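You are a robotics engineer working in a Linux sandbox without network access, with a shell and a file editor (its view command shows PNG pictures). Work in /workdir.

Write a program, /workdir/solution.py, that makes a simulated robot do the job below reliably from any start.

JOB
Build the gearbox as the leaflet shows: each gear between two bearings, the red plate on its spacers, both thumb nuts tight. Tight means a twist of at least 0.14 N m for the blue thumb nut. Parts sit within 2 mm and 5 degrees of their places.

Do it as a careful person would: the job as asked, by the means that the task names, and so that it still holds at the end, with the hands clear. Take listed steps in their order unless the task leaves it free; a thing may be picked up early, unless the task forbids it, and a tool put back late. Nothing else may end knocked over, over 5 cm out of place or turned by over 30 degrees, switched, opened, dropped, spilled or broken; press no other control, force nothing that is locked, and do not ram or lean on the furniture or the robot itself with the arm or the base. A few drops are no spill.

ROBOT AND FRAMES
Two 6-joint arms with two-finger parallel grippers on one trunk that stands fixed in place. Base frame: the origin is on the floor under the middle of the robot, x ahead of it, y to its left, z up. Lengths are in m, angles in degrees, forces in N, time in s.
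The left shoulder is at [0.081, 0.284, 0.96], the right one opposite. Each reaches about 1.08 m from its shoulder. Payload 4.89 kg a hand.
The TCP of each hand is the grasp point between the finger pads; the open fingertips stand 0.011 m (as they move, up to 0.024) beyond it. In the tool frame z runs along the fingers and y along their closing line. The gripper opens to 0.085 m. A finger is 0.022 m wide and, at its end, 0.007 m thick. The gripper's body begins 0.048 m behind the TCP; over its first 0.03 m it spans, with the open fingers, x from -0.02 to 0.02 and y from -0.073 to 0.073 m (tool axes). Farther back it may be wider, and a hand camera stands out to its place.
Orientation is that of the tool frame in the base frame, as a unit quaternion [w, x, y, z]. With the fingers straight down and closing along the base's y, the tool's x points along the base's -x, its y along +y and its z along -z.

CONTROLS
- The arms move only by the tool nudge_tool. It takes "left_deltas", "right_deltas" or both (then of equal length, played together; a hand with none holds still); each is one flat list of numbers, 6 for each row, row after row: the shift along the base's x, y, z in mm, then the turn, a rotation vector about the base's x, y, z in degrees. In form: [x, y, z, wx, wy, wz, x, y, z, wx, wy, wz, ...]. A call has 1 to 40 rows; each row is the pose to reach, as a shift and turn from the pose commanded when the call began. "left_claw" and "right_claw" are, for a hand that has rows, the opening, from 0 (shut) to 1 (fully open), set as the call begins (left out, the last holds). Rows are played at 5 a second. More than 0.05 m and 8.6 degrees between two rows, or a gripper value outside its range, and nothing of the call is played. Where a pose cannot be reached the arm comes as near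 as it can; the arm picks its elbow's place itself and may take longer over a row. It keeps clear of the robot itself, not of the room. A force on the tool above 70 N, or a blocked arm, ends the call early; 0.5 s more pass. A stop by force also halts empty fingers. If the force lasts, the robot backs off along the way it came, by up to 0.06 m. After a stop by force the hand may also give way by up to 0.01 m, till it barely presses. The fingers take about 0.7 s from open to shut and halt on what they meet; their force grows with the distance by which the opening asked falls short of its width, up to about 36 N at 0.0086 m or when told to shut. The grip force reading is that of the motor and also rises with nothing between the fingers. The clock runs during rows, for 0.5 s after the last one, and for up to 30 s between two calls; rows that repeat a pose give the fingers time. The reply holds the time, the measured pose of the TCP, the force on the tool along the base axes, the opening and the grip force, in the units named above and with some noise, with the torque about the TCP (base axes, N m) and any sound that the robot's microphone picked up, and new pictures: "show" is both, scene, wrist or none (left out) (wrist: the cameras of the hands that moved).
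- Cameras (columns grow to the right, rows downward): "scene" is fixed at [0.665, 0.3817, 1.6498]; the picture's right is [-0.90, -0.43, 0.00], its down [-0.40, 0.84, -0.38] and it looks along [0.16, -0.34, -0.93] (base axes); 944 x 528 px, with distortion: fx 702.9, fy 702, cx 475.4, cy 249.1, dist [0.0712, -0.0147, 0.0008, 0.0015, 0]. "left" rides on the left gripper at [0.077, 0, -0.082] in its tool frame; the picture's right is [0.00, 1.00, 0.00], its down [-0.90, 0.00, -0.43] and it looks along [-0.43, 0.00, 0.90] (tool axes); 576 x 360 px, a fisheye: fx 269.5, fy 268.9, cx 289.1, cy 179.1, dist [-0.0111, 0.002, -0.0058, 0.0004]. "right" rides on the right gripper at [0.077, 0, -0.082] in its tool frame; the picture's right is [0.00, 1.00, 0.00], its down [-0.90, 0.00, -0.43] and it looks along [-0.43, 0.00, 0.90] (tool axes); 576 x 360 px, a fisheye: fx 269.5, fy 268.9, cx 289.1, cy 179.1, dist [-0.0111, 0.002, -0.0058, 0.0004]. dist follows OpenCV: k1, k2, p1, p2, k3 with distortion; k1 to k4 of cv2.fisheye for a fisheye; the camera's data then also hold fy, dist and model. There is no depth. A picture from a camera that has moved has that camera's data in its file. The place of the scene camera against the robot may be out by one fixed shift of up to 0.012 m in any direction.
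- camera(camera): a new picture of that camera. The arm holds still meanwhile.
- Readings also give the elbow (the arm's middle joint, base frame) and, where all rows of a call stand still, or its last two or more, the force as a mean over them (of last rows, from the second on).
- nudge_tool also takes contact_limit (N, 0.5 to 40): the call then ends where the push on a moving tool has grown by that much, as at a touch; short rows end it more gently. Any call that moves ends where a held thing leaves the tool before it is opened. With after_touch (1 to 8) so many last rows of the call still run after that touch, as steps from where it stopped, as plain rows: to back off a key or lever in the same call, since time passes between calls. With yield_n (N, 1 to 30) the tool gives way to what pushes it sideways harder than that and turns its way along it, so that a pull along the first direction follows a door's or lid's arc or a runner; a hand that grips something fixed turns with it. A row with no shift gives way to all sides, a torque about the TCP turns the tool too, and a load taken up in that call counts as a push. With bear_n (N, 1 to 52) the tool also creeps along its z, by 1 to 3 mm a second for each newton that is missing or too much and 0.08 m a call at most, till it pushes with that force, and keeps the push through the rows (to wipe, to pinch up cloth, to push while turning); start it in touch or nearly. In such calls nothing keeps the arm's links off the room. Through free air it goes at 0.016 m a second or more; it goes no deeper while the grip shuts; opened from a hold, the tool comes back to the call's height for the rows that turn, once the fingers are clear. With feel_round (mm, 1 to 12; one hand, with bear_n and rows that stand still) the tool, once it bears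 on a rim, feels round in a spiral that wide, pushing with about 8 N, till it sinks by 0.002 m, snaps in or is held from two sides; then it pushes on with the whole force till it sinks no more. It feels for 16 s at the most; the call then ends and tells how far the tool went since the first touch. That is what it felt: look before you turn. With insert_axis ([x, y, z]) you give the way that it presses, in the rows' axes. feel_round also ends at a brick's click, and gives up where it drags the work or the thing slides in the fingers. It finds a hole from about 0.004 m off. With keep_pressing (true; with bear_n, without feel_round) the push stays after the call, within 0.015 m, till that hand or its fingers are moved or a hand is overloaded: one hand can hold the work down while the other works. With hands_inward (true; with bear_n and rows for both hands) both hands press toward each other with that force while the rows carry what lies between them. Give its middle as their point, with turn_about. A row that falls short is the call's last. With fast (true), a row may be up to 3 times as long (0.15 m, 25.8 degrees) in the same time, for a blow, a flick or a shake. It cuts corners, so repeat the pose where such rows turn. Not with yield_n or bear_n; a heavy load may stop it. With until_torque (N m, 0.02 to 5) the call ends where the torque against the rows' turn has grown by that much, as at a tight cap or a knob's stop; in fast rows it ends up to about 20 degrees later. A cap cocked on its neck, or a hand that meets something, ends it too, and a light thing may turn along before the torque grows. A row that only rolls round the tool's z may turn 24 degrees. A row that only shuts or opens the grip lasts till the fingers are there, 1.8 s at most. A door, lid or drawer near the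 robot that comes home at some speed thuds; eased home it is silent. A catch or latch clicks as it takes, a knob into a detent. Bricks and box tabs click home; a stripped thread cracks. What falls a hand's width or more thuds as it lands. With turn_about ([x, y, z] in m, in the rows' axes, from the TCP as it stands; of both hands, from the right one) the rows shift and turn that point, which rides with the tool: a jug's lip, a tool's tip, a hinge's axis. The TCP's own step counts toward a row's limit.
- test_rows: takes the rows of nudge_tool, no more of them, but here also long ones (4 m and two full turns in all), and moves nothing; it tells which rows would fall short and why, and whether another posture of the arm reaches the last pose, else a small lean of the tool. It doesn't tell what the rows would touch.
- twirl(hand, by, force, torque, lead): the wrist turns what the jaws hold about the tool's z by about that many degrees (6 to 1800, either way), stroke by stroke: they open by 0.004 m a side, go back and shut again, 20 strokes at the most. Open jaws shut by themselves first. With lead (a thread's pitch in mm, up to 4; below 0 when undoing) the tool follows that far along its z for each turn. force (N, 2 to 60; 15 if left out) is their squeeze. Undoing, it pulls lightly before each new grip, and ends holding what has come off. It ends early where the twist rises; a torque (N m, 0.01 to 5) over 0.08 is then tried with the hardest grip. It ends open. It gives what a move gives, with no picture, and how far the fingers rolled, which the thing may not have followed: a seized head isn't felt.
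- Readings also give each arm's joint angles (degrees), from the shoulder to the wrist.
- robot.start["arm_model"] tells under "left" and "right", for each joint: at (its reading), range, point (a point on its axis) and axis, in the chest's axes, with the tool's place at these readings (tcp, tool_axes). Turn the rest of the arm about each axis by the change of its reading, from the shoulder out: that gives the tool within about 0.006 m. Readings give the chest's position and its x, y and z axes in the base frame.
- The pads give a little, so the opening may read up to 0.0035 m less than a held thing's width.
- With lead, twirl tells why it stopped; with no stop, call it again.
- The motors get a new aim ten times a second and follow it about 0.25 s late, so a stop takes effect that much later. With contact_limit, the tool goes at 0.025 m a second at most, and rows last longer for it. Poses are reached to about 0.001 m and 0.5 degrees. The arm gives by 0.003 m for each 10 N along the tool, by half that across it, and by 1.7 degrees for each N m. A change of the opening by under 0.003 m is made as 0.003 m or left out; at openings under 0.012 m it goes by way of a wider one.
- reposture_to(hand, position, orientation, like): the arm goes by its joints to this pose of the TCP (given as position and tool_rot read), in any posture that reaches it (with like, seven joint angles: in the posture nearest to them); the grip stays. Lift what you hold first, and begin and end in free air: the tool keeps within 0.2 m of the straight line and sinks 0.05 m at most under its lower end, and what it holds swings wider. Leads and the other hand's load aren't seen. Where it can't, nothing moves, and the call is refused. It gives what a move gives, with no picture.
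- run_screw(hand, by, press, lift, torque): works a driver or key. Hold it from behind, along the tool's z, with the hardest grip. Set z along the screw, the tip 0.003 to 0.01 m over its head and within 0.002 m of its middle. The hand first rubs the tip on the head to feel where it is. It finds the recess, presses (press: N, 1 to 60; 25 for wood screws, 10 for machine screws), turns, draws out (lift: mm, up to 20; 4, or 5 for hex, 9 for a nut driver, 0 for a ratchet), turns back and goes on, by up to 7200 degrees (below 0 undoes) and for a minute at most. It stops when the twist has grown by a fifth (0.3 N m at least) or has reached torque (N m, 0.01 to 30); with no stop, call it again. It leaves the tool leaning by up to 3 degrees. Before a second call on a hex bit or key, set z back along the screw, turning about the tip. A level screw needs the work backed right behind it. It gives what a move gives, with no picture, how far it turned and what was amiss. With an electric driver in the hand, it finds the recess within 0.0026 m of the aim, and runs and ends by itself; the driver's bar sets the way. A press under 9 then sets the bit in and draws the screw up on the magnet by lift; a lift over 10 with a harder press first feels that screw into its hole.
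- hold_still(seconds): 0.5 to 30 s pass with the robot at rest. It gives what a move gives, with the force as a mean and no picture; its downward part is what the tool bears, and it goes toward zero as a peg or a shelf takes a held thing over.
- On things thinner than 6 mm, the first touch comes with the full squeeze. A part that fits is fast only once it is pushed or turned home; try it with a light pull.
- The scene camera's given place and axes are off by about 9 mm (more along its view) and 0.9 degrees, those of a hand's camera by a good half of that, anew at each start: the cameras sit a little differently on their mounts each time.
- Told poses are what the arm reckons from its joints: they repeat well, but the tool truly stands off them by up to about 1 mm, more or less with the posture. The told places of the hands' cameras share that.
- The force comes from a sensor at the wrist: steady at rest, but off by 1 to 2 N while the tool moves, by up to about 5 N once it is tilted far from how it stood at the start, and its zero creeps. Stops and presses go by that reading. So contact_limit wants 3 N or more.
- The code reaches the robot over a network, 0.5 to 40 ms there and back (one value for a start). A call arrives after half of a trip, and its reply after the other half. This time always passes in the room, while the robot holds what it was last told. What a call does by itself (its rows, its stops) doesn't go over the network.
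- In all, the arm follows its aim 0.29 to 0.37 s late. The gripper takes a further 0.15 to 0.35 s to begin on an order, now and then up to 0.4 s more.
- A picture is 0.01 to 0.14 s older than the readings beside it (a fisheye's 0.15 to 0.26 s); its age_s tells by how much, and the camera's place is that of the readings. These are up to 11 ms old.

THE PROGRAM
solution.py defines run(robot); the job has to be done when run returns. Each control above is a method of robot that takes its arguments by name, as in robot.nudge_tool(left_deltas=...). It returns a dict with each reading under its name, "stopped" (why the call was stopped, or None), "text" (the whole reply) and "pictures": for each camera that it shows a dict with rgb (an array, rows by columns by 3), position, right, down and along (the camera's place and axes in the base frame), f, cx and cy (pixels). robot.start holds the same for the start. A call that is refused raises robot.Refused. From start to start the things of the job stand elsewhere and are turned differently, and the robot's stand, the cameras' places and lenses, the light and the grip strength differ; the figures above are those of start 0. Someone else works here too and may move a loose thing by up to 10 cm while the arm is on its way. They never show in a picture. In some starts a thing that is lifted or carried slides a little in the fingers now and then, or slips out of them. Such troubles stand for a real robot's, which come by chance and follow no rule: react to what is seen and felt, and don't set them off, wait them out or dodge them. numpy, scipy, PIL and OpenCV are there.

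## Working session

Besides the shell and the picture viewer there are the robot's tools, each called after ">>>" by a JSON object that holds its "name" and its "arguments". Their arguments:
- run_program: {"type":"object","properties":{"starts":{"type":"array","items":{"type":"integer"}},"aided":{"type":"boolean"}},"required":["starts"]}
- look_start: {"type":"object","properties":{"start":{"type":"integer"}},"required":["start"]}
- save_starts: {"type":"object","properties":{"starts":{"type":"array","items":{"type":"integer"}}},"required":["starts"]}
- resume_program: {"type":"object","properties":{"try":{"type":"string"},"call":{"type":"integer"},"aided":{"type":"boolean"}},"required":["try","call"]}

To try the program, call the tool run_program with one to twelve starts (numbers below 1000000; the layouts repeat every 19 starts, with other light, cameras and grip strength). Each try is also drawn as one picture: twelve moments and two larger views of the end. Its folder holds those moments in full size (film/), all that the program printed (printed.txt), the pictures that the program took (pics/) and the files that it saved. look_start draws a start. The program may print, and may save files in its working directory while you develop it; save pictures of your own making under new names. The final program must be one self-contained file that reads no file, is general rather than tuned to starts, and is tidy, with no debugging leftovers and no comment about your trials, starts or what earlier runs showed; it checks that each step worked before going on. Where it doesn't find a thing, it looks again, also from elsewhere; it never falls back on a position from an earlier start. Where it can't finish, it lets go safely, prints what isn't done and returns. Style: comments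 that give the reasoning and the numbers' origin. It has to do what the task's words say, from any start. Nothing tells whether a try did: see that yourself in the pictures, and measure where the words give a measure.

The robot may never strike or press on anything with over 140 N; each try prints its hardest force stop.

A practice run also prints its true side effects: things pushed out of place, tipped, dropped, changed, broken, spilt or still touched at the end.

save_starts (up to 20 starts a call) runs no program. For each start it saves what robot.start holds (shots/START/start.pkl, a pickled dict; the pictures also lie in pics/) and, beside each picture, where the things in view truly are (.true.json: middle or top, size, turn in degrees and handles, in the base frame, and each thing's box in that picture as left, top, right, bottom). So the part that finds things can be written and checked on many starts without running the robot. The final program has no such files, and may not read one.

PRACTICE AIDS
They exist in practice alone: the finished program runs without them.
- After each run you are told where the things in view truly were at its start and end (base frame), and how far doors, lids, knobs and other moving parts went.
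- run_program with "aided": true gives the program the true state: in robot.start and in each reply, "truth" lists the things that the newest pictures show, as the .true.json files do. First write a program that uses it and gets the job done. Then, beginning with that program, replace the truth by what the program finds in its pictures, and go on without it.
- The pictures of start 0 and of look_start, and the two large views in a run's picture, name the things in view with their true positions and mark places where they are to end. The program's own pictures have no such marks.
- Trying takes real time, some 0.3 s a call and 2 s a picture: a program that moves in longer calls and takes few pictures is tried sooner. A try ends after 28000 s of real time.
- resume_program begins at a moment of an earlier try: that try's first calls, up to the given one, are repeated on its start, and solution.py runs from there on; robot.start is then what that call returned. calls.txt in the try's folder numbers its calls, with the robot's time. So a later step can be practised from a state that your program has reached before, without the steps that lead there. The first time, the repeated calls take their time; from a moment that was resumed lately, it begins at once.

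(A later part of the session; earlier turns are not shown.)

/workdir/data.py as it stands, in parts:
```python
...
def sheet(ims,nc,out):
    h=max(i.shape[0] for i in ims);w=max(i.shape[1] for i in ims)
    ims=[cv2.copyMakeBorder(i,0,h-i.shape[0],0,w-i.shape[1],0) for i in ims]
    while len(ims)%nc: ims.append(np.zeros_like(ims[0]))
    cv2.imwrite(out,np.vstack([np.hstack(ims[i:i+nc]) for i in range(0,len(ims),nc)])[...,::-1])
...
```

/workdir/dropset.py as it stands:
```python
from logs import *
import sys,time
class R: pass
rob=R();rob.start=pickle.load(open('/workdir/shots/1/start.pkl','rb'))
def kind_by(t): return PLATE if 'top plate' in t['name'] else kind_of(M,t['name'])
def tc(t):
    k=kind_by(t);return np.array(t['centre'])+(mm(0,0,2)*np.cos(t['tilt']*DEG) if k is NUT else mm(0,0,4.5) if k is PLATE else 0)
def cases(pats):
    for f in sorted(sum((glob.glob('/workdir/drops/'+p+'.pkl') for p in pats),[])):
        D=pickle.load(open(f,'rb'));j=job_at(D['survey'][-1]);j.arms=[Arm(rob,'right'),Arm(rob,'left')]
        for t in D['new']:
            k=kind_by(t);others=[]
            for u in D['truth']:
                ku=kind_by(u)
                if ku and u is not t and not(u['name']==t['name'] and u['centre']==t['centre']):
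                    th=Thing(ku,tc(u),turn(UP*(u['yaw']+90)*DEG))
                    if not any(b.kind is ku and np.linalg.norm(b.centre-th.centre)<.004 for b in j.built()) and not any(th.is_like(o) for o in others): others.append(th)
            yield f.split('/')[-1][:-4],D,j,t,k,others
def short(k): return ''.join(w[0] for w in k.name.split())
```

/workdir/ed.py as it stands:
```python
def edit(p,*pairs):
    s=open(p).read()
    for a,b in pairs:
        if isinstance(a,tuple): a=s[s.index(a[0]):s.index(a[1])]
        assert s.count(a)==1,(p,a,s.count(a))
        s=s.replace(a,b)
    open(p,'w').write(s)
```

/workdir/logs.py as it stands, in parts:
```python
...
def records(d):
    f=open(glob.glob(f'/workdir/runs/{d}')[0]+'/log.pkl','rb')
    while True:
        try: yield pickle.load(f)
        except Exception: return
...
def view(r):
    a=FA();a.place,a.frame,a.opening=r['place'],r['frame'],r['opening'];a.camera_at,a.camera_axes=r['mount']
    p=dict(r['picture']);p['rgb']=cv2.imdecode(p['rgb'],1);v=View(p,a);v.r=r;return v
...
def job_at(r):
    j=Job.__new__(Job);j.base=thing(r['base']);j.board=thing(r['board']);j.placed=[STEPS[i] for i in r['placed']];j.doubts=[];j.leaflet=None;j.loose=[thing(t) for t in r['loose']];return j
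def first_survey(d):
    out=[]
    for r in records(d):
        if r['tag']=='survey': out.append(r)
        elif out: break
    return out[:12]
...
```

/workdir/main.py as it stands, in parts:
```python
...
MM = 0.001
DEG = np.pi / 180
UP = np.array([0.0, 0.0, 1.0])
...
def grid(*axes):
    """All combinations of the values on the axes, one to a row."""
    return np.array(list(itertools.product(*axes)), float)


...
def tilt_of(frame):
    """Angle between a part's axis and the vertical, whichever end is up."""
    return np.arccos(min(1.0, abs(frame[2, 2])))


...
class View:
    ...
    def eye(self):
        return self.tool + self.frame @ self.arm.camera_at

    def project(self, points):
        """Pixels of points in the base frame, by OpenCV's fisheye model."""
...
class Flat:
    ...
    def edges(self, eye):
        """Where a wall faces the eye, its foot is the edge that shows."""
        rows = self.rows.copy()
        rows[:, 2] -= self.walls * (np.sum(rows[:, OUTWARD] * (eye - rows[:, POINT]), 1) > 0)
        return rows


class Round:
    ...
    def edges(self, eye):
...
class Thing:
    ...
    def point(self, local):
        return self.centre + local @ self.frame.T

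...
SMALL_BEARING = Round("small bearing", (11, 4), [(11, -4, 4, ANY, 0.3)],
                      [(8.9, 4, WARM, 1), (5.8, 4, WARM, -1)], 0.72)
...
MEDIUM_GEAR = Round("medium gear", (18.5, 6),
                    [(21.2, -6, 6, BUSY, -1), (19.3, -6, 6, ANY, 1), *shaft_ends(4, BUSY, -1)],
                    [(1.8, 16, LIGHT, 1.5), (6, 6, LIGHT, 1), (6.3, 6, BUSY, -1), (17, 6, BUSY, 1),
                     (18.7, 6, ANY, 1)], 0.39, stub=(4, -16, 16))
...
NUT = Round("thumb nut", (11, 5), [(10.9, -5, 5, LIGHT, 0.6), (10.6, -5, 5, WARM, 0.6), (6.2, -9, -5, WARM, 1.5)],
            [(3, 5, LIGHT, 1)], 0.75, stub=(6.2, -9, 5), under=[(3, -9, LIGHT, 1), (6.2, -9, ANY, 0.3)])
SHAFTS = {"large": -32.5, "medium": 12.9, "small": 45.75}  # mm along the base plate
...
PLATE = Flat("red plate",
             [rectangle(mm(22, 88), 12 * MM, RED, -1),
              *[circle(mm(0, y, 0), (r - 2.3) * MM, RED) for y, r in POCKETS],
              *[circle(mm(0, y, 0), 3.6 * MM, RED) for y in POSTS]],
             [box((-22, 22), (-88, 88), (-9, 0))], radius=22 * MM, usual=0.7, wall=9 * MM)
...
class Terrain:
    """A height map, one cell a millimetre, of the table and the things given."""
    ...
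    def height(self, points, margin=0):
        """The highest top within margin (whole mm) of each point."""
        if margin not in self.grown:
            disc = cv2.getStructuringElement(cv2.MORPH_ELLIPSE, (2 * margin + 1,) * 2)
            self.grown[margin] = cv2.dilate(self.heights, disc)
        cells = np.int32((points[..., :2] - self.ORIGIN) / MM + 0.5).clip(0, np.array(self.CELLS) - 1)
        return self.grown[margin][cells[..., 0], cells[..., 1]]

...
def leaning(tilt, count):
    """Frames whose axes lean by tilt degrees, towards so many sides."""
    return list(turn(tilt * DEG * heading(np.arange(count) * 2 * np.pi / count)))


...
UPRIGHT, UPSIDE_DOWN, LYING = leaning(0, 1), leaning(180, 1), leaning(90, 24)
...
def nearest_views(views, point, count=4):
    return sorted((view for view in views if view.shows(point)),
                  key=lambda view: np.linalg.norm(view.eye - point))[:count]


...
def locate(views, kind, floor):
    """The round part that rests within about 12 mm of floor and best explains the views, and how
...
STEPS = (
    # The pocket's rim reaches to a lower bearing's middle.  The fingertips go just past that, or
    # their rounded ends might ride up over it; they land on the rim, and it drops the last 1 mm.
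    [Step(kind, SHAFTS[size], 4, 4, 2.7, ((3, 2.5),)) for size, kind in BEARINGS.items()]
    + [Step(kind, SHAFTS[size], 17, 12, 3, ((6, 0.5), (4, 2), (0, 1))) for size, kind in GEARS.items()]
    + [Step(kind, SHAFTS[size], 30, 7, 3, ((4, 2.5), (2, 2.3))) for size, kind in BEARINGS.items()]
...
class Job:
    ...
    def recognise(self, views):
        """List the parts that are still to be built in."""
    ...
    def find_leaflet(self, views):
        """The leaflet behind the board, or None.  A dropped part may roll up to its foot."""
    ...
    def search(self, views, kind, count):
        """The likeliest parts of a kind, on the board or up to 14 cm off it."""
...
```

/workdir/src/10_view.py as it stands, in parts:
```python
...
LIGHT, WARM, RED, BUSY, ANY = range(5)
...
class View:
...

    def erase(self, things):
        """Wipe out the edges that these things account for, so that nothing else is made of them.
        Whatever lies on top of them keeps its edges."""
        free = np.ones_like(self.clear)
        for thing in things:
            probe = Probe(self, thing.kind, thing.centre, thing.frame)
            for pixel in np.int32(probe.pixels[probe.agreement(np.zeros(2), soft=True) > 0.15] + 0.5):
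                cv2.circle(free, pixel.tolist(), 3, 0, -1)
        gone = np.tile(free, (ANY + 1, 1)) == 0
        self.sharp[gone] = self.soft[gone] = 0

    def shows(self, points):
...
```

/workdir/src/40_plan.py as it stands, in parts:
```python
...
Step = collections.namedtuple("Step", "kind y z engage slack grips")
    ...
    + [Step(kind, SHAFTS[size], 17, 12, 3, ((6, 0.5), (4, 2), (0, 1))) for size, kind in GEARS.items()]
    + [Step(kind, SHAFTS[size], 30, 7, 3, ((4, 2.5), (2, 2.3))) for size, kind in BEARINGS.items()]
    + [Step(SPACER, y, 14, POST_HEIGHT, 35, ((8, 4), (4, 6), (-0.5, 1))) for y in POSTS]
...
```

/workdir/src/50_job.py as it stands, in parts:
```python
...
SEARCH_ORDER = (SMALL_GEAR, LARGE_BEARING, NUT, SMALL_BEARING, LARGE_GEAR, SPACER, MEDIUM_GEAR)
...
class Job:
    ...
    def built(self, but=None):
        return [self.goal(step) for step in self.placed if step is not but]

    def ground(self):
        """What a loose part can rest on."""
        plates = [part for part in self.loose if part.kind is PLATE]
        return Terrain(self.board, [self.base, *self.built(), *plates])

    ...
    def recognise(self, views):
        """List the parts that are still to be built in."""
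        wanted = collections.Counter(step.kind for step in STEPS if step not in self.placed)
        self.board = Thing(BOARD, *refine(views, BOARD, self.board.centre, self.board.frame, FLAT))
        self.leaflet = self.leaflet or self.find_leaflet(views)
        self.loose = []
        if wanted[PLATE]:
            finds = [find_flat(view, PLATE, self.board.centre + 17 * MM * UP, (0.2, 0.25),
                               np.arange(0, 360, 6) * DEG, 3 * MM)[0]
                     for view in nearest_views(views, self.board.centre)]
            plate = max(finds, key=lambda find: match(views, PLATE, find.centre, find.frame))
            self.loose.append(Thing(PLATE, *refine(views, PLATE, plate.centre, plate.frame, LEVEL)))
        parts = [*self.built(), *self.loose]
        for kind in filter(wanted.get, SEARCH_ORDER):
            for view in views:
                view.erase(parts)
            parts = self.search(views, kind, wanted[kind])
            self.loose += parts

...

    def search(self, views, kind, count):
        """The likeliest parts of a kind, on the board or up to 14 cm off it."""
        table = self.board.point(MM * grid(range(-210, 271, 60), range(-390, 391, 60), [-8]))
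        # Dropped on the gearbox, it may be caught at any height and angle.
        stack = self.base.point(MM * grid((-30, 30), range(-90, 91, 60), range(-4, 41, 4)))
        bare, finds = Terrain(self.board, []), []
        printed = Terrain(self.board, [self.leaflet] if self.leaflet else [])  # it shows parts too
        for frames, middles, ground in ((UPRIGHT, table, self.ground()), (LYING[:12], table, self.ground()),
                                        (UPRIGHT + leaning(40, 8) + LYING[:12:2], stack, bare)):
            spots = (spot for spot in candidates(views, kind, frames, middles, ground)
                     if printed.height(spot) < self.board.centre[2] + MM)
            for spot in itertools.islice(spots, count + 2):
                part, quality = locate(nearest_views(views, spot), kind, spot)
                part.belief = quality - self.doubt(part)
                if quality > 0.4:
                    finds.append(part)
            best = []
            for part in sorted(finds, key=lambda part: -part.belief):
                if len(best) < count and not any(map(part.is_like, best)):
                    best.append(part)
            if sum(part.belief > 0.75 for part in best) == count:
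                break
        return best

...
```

```bash
cd /workdir; export OMP_NUM_THREADS=1 OPENBLAS_NUM_THREADS=1; awk '$1>=296 && $1<=440' runs/042_start64/events.txt | grep -v " base " | cut -c1-200; cat > t_tmp.py <<'EOF'
from logs import *
ims=[]
def crop(v,c,half=50,size=250):
    u=v.project(c);im=cv2.getRectSubPix(v.rgb,(2*half,2*half),(float(u[0]),float(u[1])))
    return np.uint8(255*(cv2.resize(im,(size,size),interpolation=cv2.INTER_CUBIC)/255.)**0.7)
for d,lo,hi,c in ('042_start64',308,332,(.827,.047,.801)),('042_start62',304,317,(.819,-.019,.783)):
    V=[view(r) for r in records(d) if lo<r['n']<=hi and r['tag']=='survey']
    ims+=[crop(v,np.array(c)) for v in nearest_views(V,np.array(c),6)]
sheet(ims,6,'v/pics.png')
EOF
python t_tmp.py; cat t_feels.py | head -20; cat t_drops.py
```

```text
299 824 survey tn [842  54 801] 0
302 861 inspect left thumb nut [842.7  54.6 801.6] tilt 0.0 moved [0.3 0.1 0.8] err [-0.3 -0.4  1.6] tilt 0
306 868 pick left grip 26 lean 0 cost 0.8 True gap 0.0216
307 870 LETGO thumb nut [829.  71. 829.]
308 872 PRINT trouble: let go on purpose
317 888 home thumb nut 76 52 False err [ 2.5 28.4  6.6] tilt 105
330 918 survey tn [875 155 755] 24
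333 956 PRINT trouble: the thumb nut is not where it was seen
341 970 home thumb nut 76 52 False err [ 2.9 28.2  6.6] tilt 102
354 998 survey tn [876 224 752] 0
357 1035 PRINT trouble: the thumb nut is not where it was seen
365 1048 home thumb nut 76 52 False err [ 3.8 28.1  6.6] tilt 102
378 1077 survey tn [876 155 755] 38
381 1116 PRINT trouble: the thumb nut is not where it was seen
389 1130 home thumb nut 76 52 False err [ 3.1 28.8  6.6] tilt 96
402 1159 survey tn [654 182 750] 69
405 1199 inspect left thumb nut [653.6 180.7 747.8] tilt 80.8 moved [-0.5 -1.7 -2.2] err [-171.4  133.7  -53.2] tilt 96
407 1226 PRINT trouble: the left hand did not get there: stopped in row 18 (left hand): the force on the tool changed by as much as was asked; the commanded pose now lies on the row's line, as far alo
415 1239 home thumb nut 76 52 False err [ 2.9 27.9  6.6] tilt 96
428 1267 survey tn [875 154 755] 28
431 1303 PRINT trouble: the thumb nut is not where it was seen
439 1317 home thumb nut 76 52 False err [ 3.1 28.3  6.6] tilt 96
import glob,re,sys,collections,numpy as np
R=collections.defaultdict(list)
for f in sorted(sum((glob.glob(f'runs/{g}/events.txt') for g in sys.argv[1:]),[])):
    cur=[];kind=None
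    for l in open(f):
        w=l.split()
        if len(w)<3: continue
        if w[2]=='inspect': cur=[];kind=' '.join(re.match(r'.*inspect \w+ ([a-z ]+) \[',l).groups())
        if w[2]=='held': cur=['H']
        if w[2]=='feel' and cur: cur.append(float(w[3]))
        if cur[1:] and (w[2] in('home','inspect') or 'trouble' in l):
            z=l.split(' True')[0].split(' False')[0].split()[-1] if w[2]=='home' else 'X'
            R[kind,z].append((f[5:-11],cur[1:]));cur=[]
for k,v in sorted(R.items()):
    last=np.array([c[-1] for _,c in v]);print(k,len(v),'last %.1f..%.1f'%(last.min(),last.max()),'pecks',collections.Counter(len(c) for _,c in v).most_common())
    for n,c in v:
        if k[1]=='X' or len(c)>3: print('    ',n,c)
for k,v in sorted(R.items()):
    if k[1] in('4',): print(k,sorted(x for _,c in v for x in c));print([(n,c) for n,c in v if max(c)>1.6])
from dropset import *
out={}
for name,D,j,t,k,others in cases(sys.argv[1:] or ['*']):
    t0=time.time();V=[view(r) for r in D['survey']]
    j.leaflet=j.find_leaflet(V)
    for v in V: v.erase([*j.built(),*[o for o in others if o.kind is PLATE or SEARCH_ORDER.index(o.kind)<SEARCH_ORDER.index(k)]])
    Q=[];ol=M.locate
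    def loc(*a):
        p,q=ol(*a);Q.append((p,q));return p,q
    M.locate=loc;count=sum(s.kind is k and s not in j.placed for s in STEPS);F=j.search(V,k,count);M.locate=ol
    c=tc(t);rel=(c-j.base.centre)@j.base.frame/MM
    near=[(p,q) for p,q in Q if np.linalg.norm(p.centre-c)<.012];false=max([q for p,q in Q if not any(np.linalg.norm(p.centre-o)<.012 for o in [c]+[o.centre for o in others if o.kind is k])],default=0)
    line='%-16s %-3s %-16s tilt %3d %s'%(name,short(k),np.round(rel).astype(int),t['tilt'],'BASE' if abs(rel[0])<45 and abs(rel[1])<100 else '    ')
    if near:
        p,q=max(near,key=lambda a:a[1]);ti=tilt_of(p.frame)/DEG if k.either_way else np.arccos(p.frame[2,2])/DEG;tt=min(t['tilt'],180-t['tilt']) if k.either_way else t['tilt']
        line+=' q %.2f err %.1f dtilt %3d %s false %.2f'%(q,np.linalg.norm(p.centre-c)/MM,ti-tt,'listed' if p in F else 'LOST  ',false)
        j.loose=others+[p];st=[s for s in STEPS if s.kind is k and s not in j.placed][0];pl=j.plan(st,p)
        line+=' plan '+('%.1f %s'%(pl.cost,pl.final) if pl else 'NONE');out[name,t['name']]=(p.centre,p.frame)
    else: line+=' MISSED false %.2f'%false
    print(line,'%.0fs'%(time.time()-t0),flush=True)
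pickle.dump(out,open('drops_found.pkl','wb'))
```

View /workdir/v/pics.png

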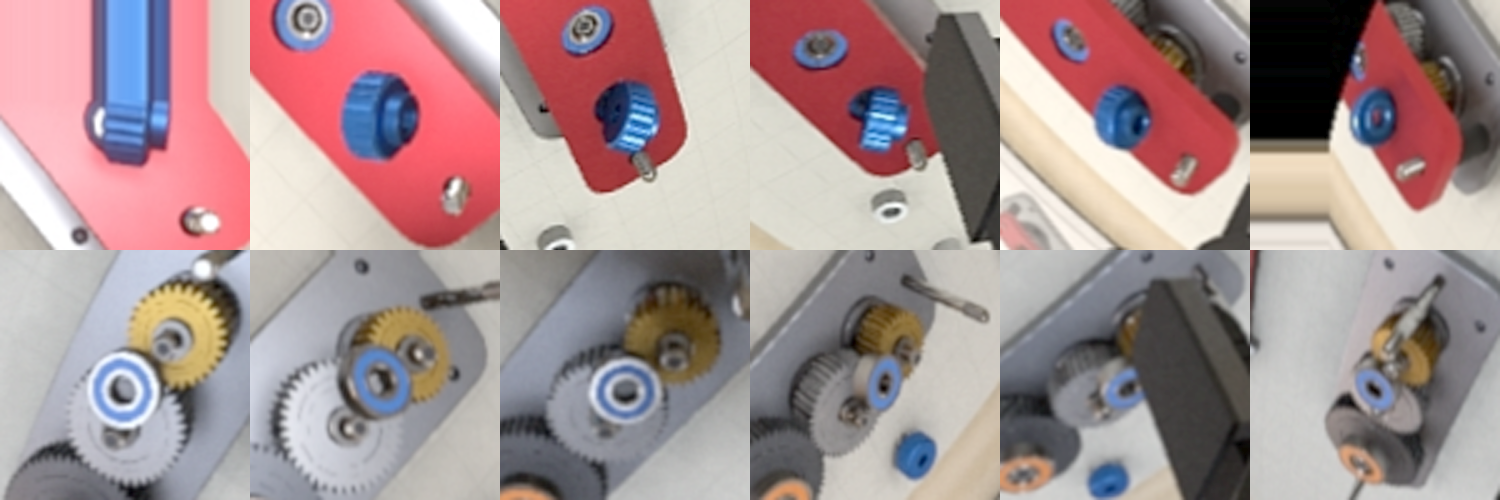

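```bash
cd /workdir; export OMP_NUM_THREADS=1 OPENBLAS_NUM_THREADS=1; cat > t_miss.py <<'EOF'
from logs import *
import time
for d,lo,hi,k,c in ('042_start64',308,332,NUT,(.827,.047,.801)),('042_start64',341,355,NUT,(.827,.047,.801)),('042_start64',365,379,NUT,(.827,.047,.801)),('042_start62',304,317,SMALL_BEARING,(.819,-.019,.783)),('042_start62',351,364,SMALL_BEARING,(.819,-.019,.783)),('042_start62',404,417,SMALL_BEARING,(.819,-.019,.783)):
    R=[r for r in records(d) if lo<r['n']<=hi and r['tag']=='survey'];V=[view(r) for r in R];j=job_at(R[-1]);c=np.array(c)
    j.leaflet=j.find_leaflet([view(r) for r in first_survey(d)])
    fr=np.eye(3) if k is not NUT else None
    p,q=locate(nearest_views(V,c),k,c-(.011 if k is NUT else .004)*UP);print(d,hi,'direct, nothing erased: q %.2f'%q,np.round((p.centre-c)/MM,1),'tilt %.0f'%(tilt_of(p.frame)/DEG))
    ol=M.locate
    def loc(v,kind,spot):
        p,q=ol(v,kind,spot)
        if kind is k: print('     ',np.round(spot/MM),np.round(p.centre/MM),'tilt %.0f q %.2f'%(tilt_of(p.frame)/DEG,q),'<<<' if np.linalg.norm(p.centre-c)<.012 else '')
        return p,q
    M.locate=loc;j.recognise(V);M.locate=ol
    print('   ',[(np.round(t.centre/MM),round(t.belief,2)) for t in j.loose if t.kind is k])
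EOF
python t_miss.py
```

```text
042_start64 332 direct, nothing erased: q 0.66 [-1.9 -1.4 -1. ] tilt 90
      [874. 153. 748.] [875. 155. 755.] tilt 24 q 0.46 
      [874. 223. 748.] [876. 224. 753.] tilt 0 q 0.39 
      [ 999. -272.  740.] [1003. -274.  748.] tilt 90 q 0.30 
      [871. 153. 748.] [875. 155. 755.] tilt 24 q 0.46 
      [654. 193. 748.] [654. 182. 751.] tilt 70 q 0.48 
      [ 999. -272.  740.] [1003. -274.  748.] tilt 90 q 0.30 
      [851. -12. 780.] [850. -10. 797.] tilt 90 q 0.20 
      [825.  46. 788.] [825.  46. 800.] tilt 90 q 0.33 <<<
      [800. -79. 756.] [803. -77. 753.] tilt 90 q 0.37 
    [(array([875., 155., 755.]), np.float64(0.46))]
042_start64 355 direct, nothing erased: q 0.61 [-1.2 -1.4 -0.7] tilt 90
      [873. 156. 748.] [875. 154. 753.] tilt 0 q 0.36 
      [873. 223. 748.] [876. 224. 752.] tilt 0 q 0.40 
      [656. 223. 748.] [653. 221. 749.] tilt 90 q 0.45 
      [1048. -297.  740.] [1061. -316.  735.] tilt 90 q 0.25 
      [716. 278. 748.] [704. 281. 753.] tilt 0 q 0.23 
      [653. 253. 748.] [650. 242. 750.] tilt 90 q 0.42 
      [803.  78. 752.] [805.  77. 753.] tilt 90 q 0.39 
      [852.  -0. 780.] [847.   0. 798.] tilt 66 q 0.23 
      [827.  50. 784.] [828.  47. 797.] tilt 71 q 0.29 <<<
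    [(array([876., 224., 752.]), np.float64(0.4))]
042_start64 379 direct, nothing erased: q 0.56 [-1.4 -0.9 -2.6] tilt 90
      [873. 223. 748.] [876. 225. 752.] tilt 0 q 0.37 
      [873. 156. 748.] [876. 155. 755.] tilt 38 q 0.47 
      [585. 371. 740.] [586. 369. 752.] tilt 0 q 0.31 
      [650. 238. 748.] [652. 237. 751.] tilt 90 q 0.47 
      [650. 176. 748.] [653. 180. 747.] tilt 90 q 0.48 
      [650. 193. 748.] [653. 180. 748.] tilt 90 q 0.48 
      [850.  -0. 784.] [851.   1. 797.] tilt 90 q 0.22 
      [797. -39. 768.] [796. -49. 777.] tilt 0 q 0.16 
      [798. -76. 764.] [799. -65. 767.] tilt 90 q 0.26 
    [(array([876., 155., 755.]), np.float64(0.47))]
042_start62 317 direct, nothing erased: q 0.86 [ 1.8 -1.5  1.4] tilt 0
      [764.  47. 748.] [762.  48. 752.] tilt 0 q 0.94 
      [876. 104. 748.] [875. 105. 754.] tilt 0 q 0.52 
      [876. 174. 748.] [875. 175. 754.] tilt 0 q 0.47 
      [651. 204. 748.] [653. 206. 763.] tilt 44 q 0.38 
      [761.  49. 748.] [762.  48. 752.] tilt 0 q 0.94 
      [659. 234. 740.] [653. 234. 742.] tilt 90 q 0.38 
      [704. 234. 740.] [694. 234. 740.] tilt 90 q 0.41 
      [876. 104. 748.] [875. 105. 754.] tilt 0 q 0.52 
      [771.  61. 764.] [763.  45. 757.] tilt 90 q 0.56 
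      [821. -21. 780.] [821. -21. 784.] tilt 0 q 0.40 <<<
      [ 804. -126.  752.] [ 803. -128.  752.] tilt 0 q 0.13 
      [849.  -9. 756.] [833.  -8. 755.] tilt 28 q 0.19 
    [(array([762.,  48., 752.]), np.float64(0.94)), (array([875., 105., 754.]), np.float64(0.52))]
042_start62 364 direct, nothing erased: q 0.79 [ 1.6 -1.  -0.2] tilt 0
      [875. 175. 748.] [875. 175. 753.] tilt 0 q 0.49 
      [875. 105. 748.] [875. 105. 753.] tilt 0 q 0.42 
      [ 876. -218.  748.] [ 873. -221.  756.] tilt 0 q 0.31 
      [821. -21. 779.] [821. -20. 782.] tilt 0 q 0.37 <<<
      [633. -66. 740.] [636. -69. 743.] tilt 90 q 0.33 
      [636. -93. 740.] [636. -93. 737.] tilt 90 q 0.32 
      [636. -43. 740.] [635. -56. 751.] tilt 90 q 0.32 
      [ 873. -220.  748.] [ 873. -221.  756.] tilt 0 q 0.31 
      [826. -36. 780.] [825. -37. 788.] tilt 20 q 0.52 
      [821. -19. 780.] [821. -20. 782.] tilt 0 q 0.37 <<<
      [809. -94. 752.] [795. -82. 772.] tilt 61 q 0.23 
      [ 791. -116.  776.] [ 779. -124.  781.] tilt 83 q 0.20 
    [(array([825., -37., 788.]), np.float64(0.52)), (array([875., 175., 753.]), np.float64(0.49))]
042_start62 417 direct, nothing erased: q 0.90 [ 1.  -0.3  0.2] tilt 0
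      [691.  91. 748.] [690.  90. 751.] tilt 0 q 1.01 
      [876. 176. 748.] [875. 175. 753.] tilt 0 q 0.46 
      [876. 106. 748.] [875. 105. 754.] tilt 0 q 0.48 
      [821. -19. 779.] [820. -19. 783.] tilt 0 q 0.37 <<<
      [ 693. -299.  748.] [ 691. -299.  761.] tilt 90 q 0.26 
      [691.  89. 748.] [690.  90. 751.] tilt 0 q 1.01 
      [876. 106. 748.] [875. 105. 754.] tilt 0 q 0.48 
      [ 875. -221.  748.] [ 874. -221.  756.] tilt 0 q 0.33 
      [ 809. -134.  752.] [ 809. -131.  751.] tilt 66 q 0.29 
      [821. -21. 772.] [820. -19. 783.] tilt 0 q 0.37 <<<
      [ 844. -128.  752.] [ 845. -129.  750.] tilt 0 q 0.17 
      [846.  19. 796.] [833.   8. 808.] tilt 90 q 0.16 
    [(array([690.,  90., 751.]), np.float64(1.01)), (array([875., 105., 754.]), np.float64(0.48))]
```

```bash
cd /workdir; export OMP_NUM_THREADS=1 OPENBLAS_NUM_THREADS=1; cat > t_tmp.py <<'EOF'
import glob,re,collections,numpy as np
R=collections.defaultdict(list)
for f in sorted(sum((glob.glob(f'runs/{g}_*/events.txt') for g in ('024','026','027','030','037','042')),[])):
    last=None
    for l in open(f):
        w=l.split()
        if len(w)<3: continue
        if w[2]=='feel': last=float(w[3])
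        elif 'trouble' in l or w[2]=='inspect': last=None
        elif w[2]=='home' and last is not None:
            m=re.search(r'home ([a-z ]+) (\S+) (\d+) (True|False) (.*)',l);R[m[1],m[3]].append((last,m[4],f[5:-11],w[0],m[5]));last=None
for k,v in sorted(R.items()):
    x=np.array([a[0] for a in v]);print(k,len(v),np.percentile(x,[0,5,50,95,100]).round(1))
    for a in v:
        if (a[0]>1.5 and k[1]!='4' and k[0]!='spacer') or a[1]=='False': print('     ',a)
EOF
python t_tmp.py; cat mk_drops.py; ls drops | wc -l
```

```text
('large bearing', '30') 52 [-2.2 -0.8 -0.   0.7  0.9]
('large bearing', '4') 63 [-0.1  0.   0.9  1.9  2.7]
('large gear', '17') 52 [-2.1 -1.1  0.1  1.2  4.3]
      (2.4, 'True', '024_start27', '137', 'err [-0.9 -0.2  0.2] tilt 0')
      (4.3, 'False', '037_start16', '257', 'err [ -0.1 -46.3  -0. ] tilt 0')
('medium gear', '17') 52 [-0.8 -0.7  0.2  1.   1.6]
      (1.6, 'True', '027_start1', '111', 'err [ 0.2 -0.2  0.3] tilt 180')
('red plate', '37') 54 [-1.7 -1.1 -0.   3.4  4.1]
      (2.5, 'True', '026_start12', '316', 'err [0.3 0.5 3.6] tilt 0')
      (2.0, 'True', '027_start4', '301', 'err [-0.3  0.7  3.3] tilt 0')
      (3.5, 'False', '027_start6', '305', 'err [-0.1 -1.1 16.2] tilt 0')
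      (4.1, 'False', '037_start19', '423', 'err [ 0.7 -1.2 16.8] tilt 0')
      (-0.9, 'False', '042_start57', '357', 'err [ 0.7 -1.3 16.6] tilt 0')
      (-1.7, 'False', '042_start59', '357', 'err [ 0.7 -0.7 15.8] tilt 0')
      (0.1, 'False', '042_start62', '706', 'err [ 0.2 -0.7 15.9] tilt 0')
      (4.1, 'False', '042_start62', '758', 'err [ 0.   0.2 15.9] tilt 0')
      (-0.2, 'False', '042_start62', '838', 'err [ 0.7  0.3 15.9] tilt 0')
      (-0.9, 'False', '042_start62', '891', 'err [ 0.2  0.3 15.9] tilt 0')
      (-1.6, 'False', '042_start62', '944', 'err [ 0.4 -1.2 15.9] tilt 0')
      (3.4, 'False', '042_start62', '996', 'err [ 0.1 -0.1 15.9] tilt 0')
      (2.7, 'False', '042_start62', '1048', 'err [ 0.9 -0.3 15.9] tilt 0')
('small bearing', '30') 105 [-2.4 -0.8 -0.2  0.9  3. ]
      (2.1, 'True', '024_start25', '163', 'err [ 0.4 -0.  -0.2] tilt 0')
      (-1.3, 'False', '026_start9', '244', 'err [ 1.1 -6.9 -2.9] tilt 43')
      (0.3, 'False', '026_start9', '295', 'err [ 0.1 -8.  -2.9] tilt 43')
      (3.0, 'False', '042_start62', '346', 'err [ 0.1  0.9 -3.1] tilt 18')
      (0.7, 'False', '042_start62', '404', 'err [  5.2 -18.    2.9] tilt 0')
      (2.7, 'False', '042_start62', '434', 'err [-0.8 -0.  -3.1] tilt 16')
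      (2.8, 'True', '042_start62', '485', 'err [-0.8 -0.3 -3.1] tilt 15')
('small bearing', '4') 120 [-0.7  0.   0.8  1.8  2.7]
('small gear', '17') 51 [-0.9 -0.5  0.4  1.6  2.7]
      (2.3, 'False', '024_start25', '100', 'err [-0.2 33.1 -0.2] tilt 0')
      (2.7, 'True', '026_start11', '140', 'err [-0.8 -0.1 -0.6] tilt 0')
      (1.7, 'True', '037_start13', '224', 'err [ 0.2 -1.4  0.8] tilt 180')
('spacer', '14') 97 [-1.5 -1.  -0.3  0.6 28.1]
      (1.4, 'False', '024_start21', '194', 'err [  0.5 151.3  -0.5] tilt 0')
      (0.2, 'False', '024_start26', '211', 'err [  0.6 151.2   0.2] tilt 0')
('thumb nut', '52') 6 [-1.2 -1.2 -0.6 13.  17.4]
      (17.4, 'False', '027_start8', '722', 'err [-82.6 -35.   52.6] tilt 0')
      (-1.1, 'False', '037_start21', '416', 'err [ -0.9 151.1   1.4] tilt 0')
      (-0.6, 'False', '037_start21', '542', 'err [ -1.4 151.3   1.4] tilt 0')
      (-0.2, 'False', '037_start21', '577', 'err [ -0.8 150.9   1.4] tilt 0')
      (-1.2, 'False', '037_start21', '722', 'err [ -1.4 151.5   1.4] tilt 0')
      (-0.7, 'False', '042_start59', '505', 'err [ -0.  149.2   1.8] tilt 0')
# collects, for every survey after the first, the truth of parts that lie differently than at the survey before
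from logs import *
import sys,os
def kind_by(t):
    n=t['name']
    return PLATE if 'top plate' in n else kind_of(M,n)
for d in sorted(sum((glob.glob('runs/'+g) for g in sys.argv[1:]),[])):
    d=d[5:];rs=list(records(d));groups=[];cur=[]
    for r in rs+[dict(tag='')]:
        if r['tag']=='survey' and len(cur)<12: cur.append(r)
        else:
            if cur: groups.append(cur)
            cur=[r] if r['tag']=='survey' else []
    prev=truth_of(groups[0]);known=list(prev)
    for g in groups[1:]:
        T=truth_of(g);j=job_at(g[-1]);new=[]
        for t in T:
            k=kind_by(t)
            if not k or k is PLATE: continue
            c=np.array(t['centre'])
            if any(b.kind is k and np.linalg.norm(b.centre-c)<.004 for b in j.built()): continue
            if not any(u['name']==t['name'] and np.linalg.norm(c-u['centre'])<.002 for u in prev): new.append(t)
        prev=T
        if new:
            after=[r for r in rs if g[-1]['n']<r['n']<=g[-1]['n']+5 and r['tag']=='inspect']
            pickle.dump(dict(d=d,survey=g,inspect=after,new=new,truth=T),open('drops/%s_%03d.pkl'%(d,g[0]['n']),'wb'))
156
```

```bash
cd /workdir; export OMP_NUM_THREADS=1 OPENBLAS_NUM_THREADS=1; awk '$1>=296 && $1<=395' runs/042_start57/events.txt | cut -c1-150 | grep -v survey | head -50; python - <<'EOF'
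from ed import edit
edit('src/10_view.py',
('''    def erase(self, things):
        """Wipe out the edges that these things account for, so that nothing else is made of them.
        Whatever lies on top of them keeps its edges."""
        free = np.ones_like(self.clear)
''','''    def wiped(self, things):
        """The same view, less the edges that these things account for, so that nothing else is
        made of them."""
        view, free = copy.copy(self), np.ones_like(self.clear)
'''),
('''        gone = np.tile(free, (ANY + 1, 1)) == 0
        self.sharp[gone] = self.soft[gone] = 0
''','''        kept = np.tile(free, (ANY + 1, 1))[..., None]
        view.sharp, view.soft = self.sharp * kept, self.soft * kept
        return view
'''))
edit('src/40_plan.py',('Step(kind, SHAFTS[size], 30, 7, 3, ','Step(kind, SHAFTS[size], 30, 7, 2, '))
edit('src/50_job.py',
('''        parts = [*self.built(), *self.loose]
        for kind in filter(wanted.get, SEARCH_ORDER):
            for view in views:
                view.erase(parts)
            parts = self.search(views, kind, wanted[kind])
''','''        parts, wiped = [*self.built(), *self.loose], views
        for kind in filter(wanted.get, SEARCH_ORDER):
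            wiped = [view.wiped(parts) for view in wiped]
            parts = self.search(views, wiped, kind, wanted[kind])
'''),
('''    def search(self, views, kind, count):
        """The likeliest parts of a kind, on the board or up to 14 cm off it."""
''','''    def search(self, whole, wiped, kind, count):
        """The likeliest parts of a kind, on the board or up to 14 cm off it.  The views come whole,
        and with the known things wiped out."""
'''),
('''        # Dropped on the gearbox, it may be caught at any height and angle.
        stack = self.base.point(MM * grid((-30, 30), range(-90, 91, 60), range(-4, 41, 4)))
        bare, finds = Terrain(self.board, []), []
''','''        # Dropped on the gearbox, it may be caught at any height and angle.  On top of it, it loses
        # many of its edges by the wiping, but there its height tells it from what is built in.
        stack = self.base.point(MM * grid(range(-30, 31, 60), range(-90, 91, 60), range(-4, 41, 4)))
        anyhow = UPRIGHT + leaning(40, 8) + LYING[:12:2]
        tops, bare, finds = self.ground(), Terrain(self.board, []), []
'''),
('''        for frames, middles, ground in ((UPRIGHT, table, self.ground()), (LYING[:12], table, self.ground()),
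                                        (UPRIGHT + leaning(40, 8) + LYING[:12:2], stack, bare)):
''','''        for views, frames, middles, ground in ((wiped, UPRIGHT, table, tops), (wiped, LYING[:12], table, tops),
                                               (wiped, anyhow, stack, bare), (whole, anyhow, stack[::12], tops)):
'''),
('''                if quality > 0.4:
''','''                if quality > 0.4 and (views is wiped or part.centre[2] > tops.height(part.centre)):
'''))
EOF
./build.sh; python mk_drops.py '037_*' '042_*'; ls drops | wc -l
```

```text
296 809 LETGO red plate [856.  49. 833.]
297 810 PRINT trouble: let go on purpose
302 820 home red plate 0 37 False err [ 0.7 -0.6 16.6] tilt 0
318 867  base [0.01 0.28] [875.75  49.65] yaw 0.47 
320 874 inspect left red plate [803.6  49.5 759.3] tilt 4.7 moved [ 0.7  2.3 -0.9] err [0.6 0.5 2.3] tilt 169
324 883 pick left grip 20 lean 0 cost 3.7 True gap 0.0447
325 885  held [ 0.4 -0.   0.3] -1.3 q 0.87/0.82 err [ 0.2 -0.2  2.7] tilt 174
327 892  feel 4.1 lat [-0.4  0.1] [-0.7, -0.5, 1.6] 
329 900  feel 4.0 lat [ 0.1 -0.4] [-1.4, -0.5, 0.3] 
331 907  feel 4.2 lat [-0.2  0.7] [-0.8, -0.5, 0.2] 
333 914  feel 4.5 lat [-0.5 -0.3] [-0.3, -0.9, 0.4] 
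335 922  feel 3.5 lat [0.7 0. ] [0.0, -0.6, -0.1] 
337 930  feel 3.6 lat [-0.3 -0.5] [-0.6, -0.8, 0.6] 
339 935  feel 18.3 lat [-0.  0.] [-0.9, -0.6, 0.0] 
341 939  feel 17.0 lat [-0.  -0.3] [-0.8, -0.9, 0.9] 
343 946  feel 3.5 lat [0.6 0.1] [0.2, 0.1, 0.5] 
345 951  feel 17.5 lat [-0.1  0.3] [-0.8, 0.4, 0.1] 
347 956  feel 17.2 lat [0.3 0.6] [0.5, 0.1, 0.9] 
347 956 PRINT trouble: the red plate did not go in
353 976  feel -0.9 lat [-0.4  0.4] [-0.7, 0.6, 0.7] NO TOUCH
357 983 home red plate 0 37 False err [ 0.7 -1.3 16.6] tilt 0
372 1026  base [-0.12  0.62] [875.63  50.27] yaw 0.96 
374 1033 inspect left red plate [753.6  50.7 764. ] tilt 6.6 moved [-0.8  0.9  0.1] err [-0.4  0.7  4. ] tilt 180
378 1042 pick left grip 20 lean 0 cost 0.8 True gap 0.0447
379 1044 LETGO red plate [855.  51. 833.]
380 1045 PRINT trouble: let go on purpose
385 1055 home red plate 0 37 False err [ 0.6 -0.7 16.6] tilt 0
278
```

```bash
cd /workdir; export OMP_NUM_THREADS=1 OPENBLAS_NUM_THREADS=1; cat > t_tmp.py <<'EOF'
import glob,re,collections
C=collections.Counter();S=collections.Counter();D=collections.Counter();P=[]
for f in sorted(glob.glob('runs/*/events.txt')):
    kind=None;L=open(f).read().split('\n')
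    for i,l in enumerate(L):
        m=re.search(r'inspect \w+ ([a-z ]+) \[',l)
        if m: kind=m[1]
        if ' pick ' in l: C[kind]+=1
        if 'trouble' in l and ('left the tool' in l or 'slipped' in l): S[kind]+=1
        if 'trouble' in l and 'slid in' in l: D[kind]+=1
        if kind=='red plate' and 'trouble' in l and ('purpose' in l or 'left the tool' in l or 'slipped' in l):
            nx=[x for x in L[i:] if 'red plate' in x and 'tilt' in x.split('err')[-1]]
            P.append((f[5:-11],l.split()[0],'forced' if 'purpose' in l else 'REAL',[x.split()[-1] for x in nx[:2]]))
for k in C: print(k,C[k],'lost',S[k],'slid',D[k])
for p in P: print(p)
EOF
python t_tmp.py; cat > t_search.py <<'EOF'
from dropset import *
for name,D,j,t,k,others in cases(sys.argv[1:] or ['*']):
    c=tc(t);rel=(c-j.base.centre)@j.base.frame/MM
    if not(abs(rel[0])<45 and abs(rel[1])<100) and t['tilt']<3 and k is not MEDIUM_GEAR: continue
    t0=time.time();V=[view(r) for r in D['survey']]
    j.leaflet=j.find_leaflet(V);j.loose=[o for o in others if o.kind is PLATE]
    W=[v.wiped([*j.built(),*[o for o in others if o.kind is PLATE or SEARCH_ORDER.index(o.kind)<SEARCH_ORDER.index(k)]]) for v in V]
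    Q=[];ol=M.locate;g=j.ground()
    def loc(*a):
        p,q=ol(*a);whole=any(a[0][0] is v for v in V) if a[0] else False
        if not whole or p.centre[2]>g.height(p.centre): Q.append((p,q,whole))
        return p,q
    M.locate=loc;count=sum(s.kind is k and s not in j.placed for s in STEPS);F=j.search(V,W,k,count);M.locate=ol
    real=[c]+[o.centre for o in others if o.kind is k]
    def best(whole,true): return max([q for p,q,w in Q if w==whole and (np.linalg.norm(p.centre-c)<.012 if true else not any(np.linalg.norm(p.centre-o)<.012 for o in real))],default=0)
    print('%-16s %-3s %-16s tilt %3d true %.2f/%.2f false %.2f/%.2f %s %.0fs'%(name,short(k),np.round(rel).astype(int),t['tilt'],best(False,1),best(True,1),best(False,0),best(True,0),
        'listed' if any(np.linalg.norm(p.centre-c)<.012 for p in F) else 'LOST',time.time()-t0),flush=True)
EOF
timeout 3000 python t_search.py > search_b.txt 2>&1; wc -l search_b.txt
```

```text
large bearing 237 lost 7 slid 0
small bearing 469 lost 22 slid 0
medium gear 114 lost 4 slid 1
small gear 117 lost 3 slid 1
large gear 109 lost 1 slid 1
spacer 203 lost 4 slid 2
red plate 108 lost 3 slid 0
thumb nut 174 lost 5 slid 7
('026_start2', '252', 'forced', ['0'])
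('027_start8', '669', 'REAL', ['0', '0'])
('027_start9', '451', 'forced', ['0', '0'])
('029_start10', '257', 'forced', ['0'])
('029_start12', '197', 'forced', ['0'])
('029_start15', '193', 'forced', ['0', '0'])
('029_start15', '221', 'forced', ['0'])
('029_start16', '199', 'forced', ['0', '0'])
('029_start17', '215', 'forced', ['0'])
('029_start8', '278', 'forced', ['0', '0'])
('029_start9', '194', 'forced', ['0', '20'])
('035_start8', '45', 'REAL', ['0', '0'])
('037_start14', '464', 'forced', ['0'])
('042_start54', '248', 'REAL', ['0', '0'])
('042_start54', '274', 'forced', ['0'])
('042_start57', '297', 'forced', ['0', '169'])
('042_start57', '380', 'forced', ['0', '11'])
('042_start59', '285', 'forced', ['0', '169'])
('042_start59', '380', 'forced', ['180', '180'])
('042_start62', '780', 'forced', ['0', '0'])
('042_start62', '1070', 'forced', ['0'])
Still running in the background as job /tmp/bash_jobs.1000/807864f19022 (pid 11185).
```

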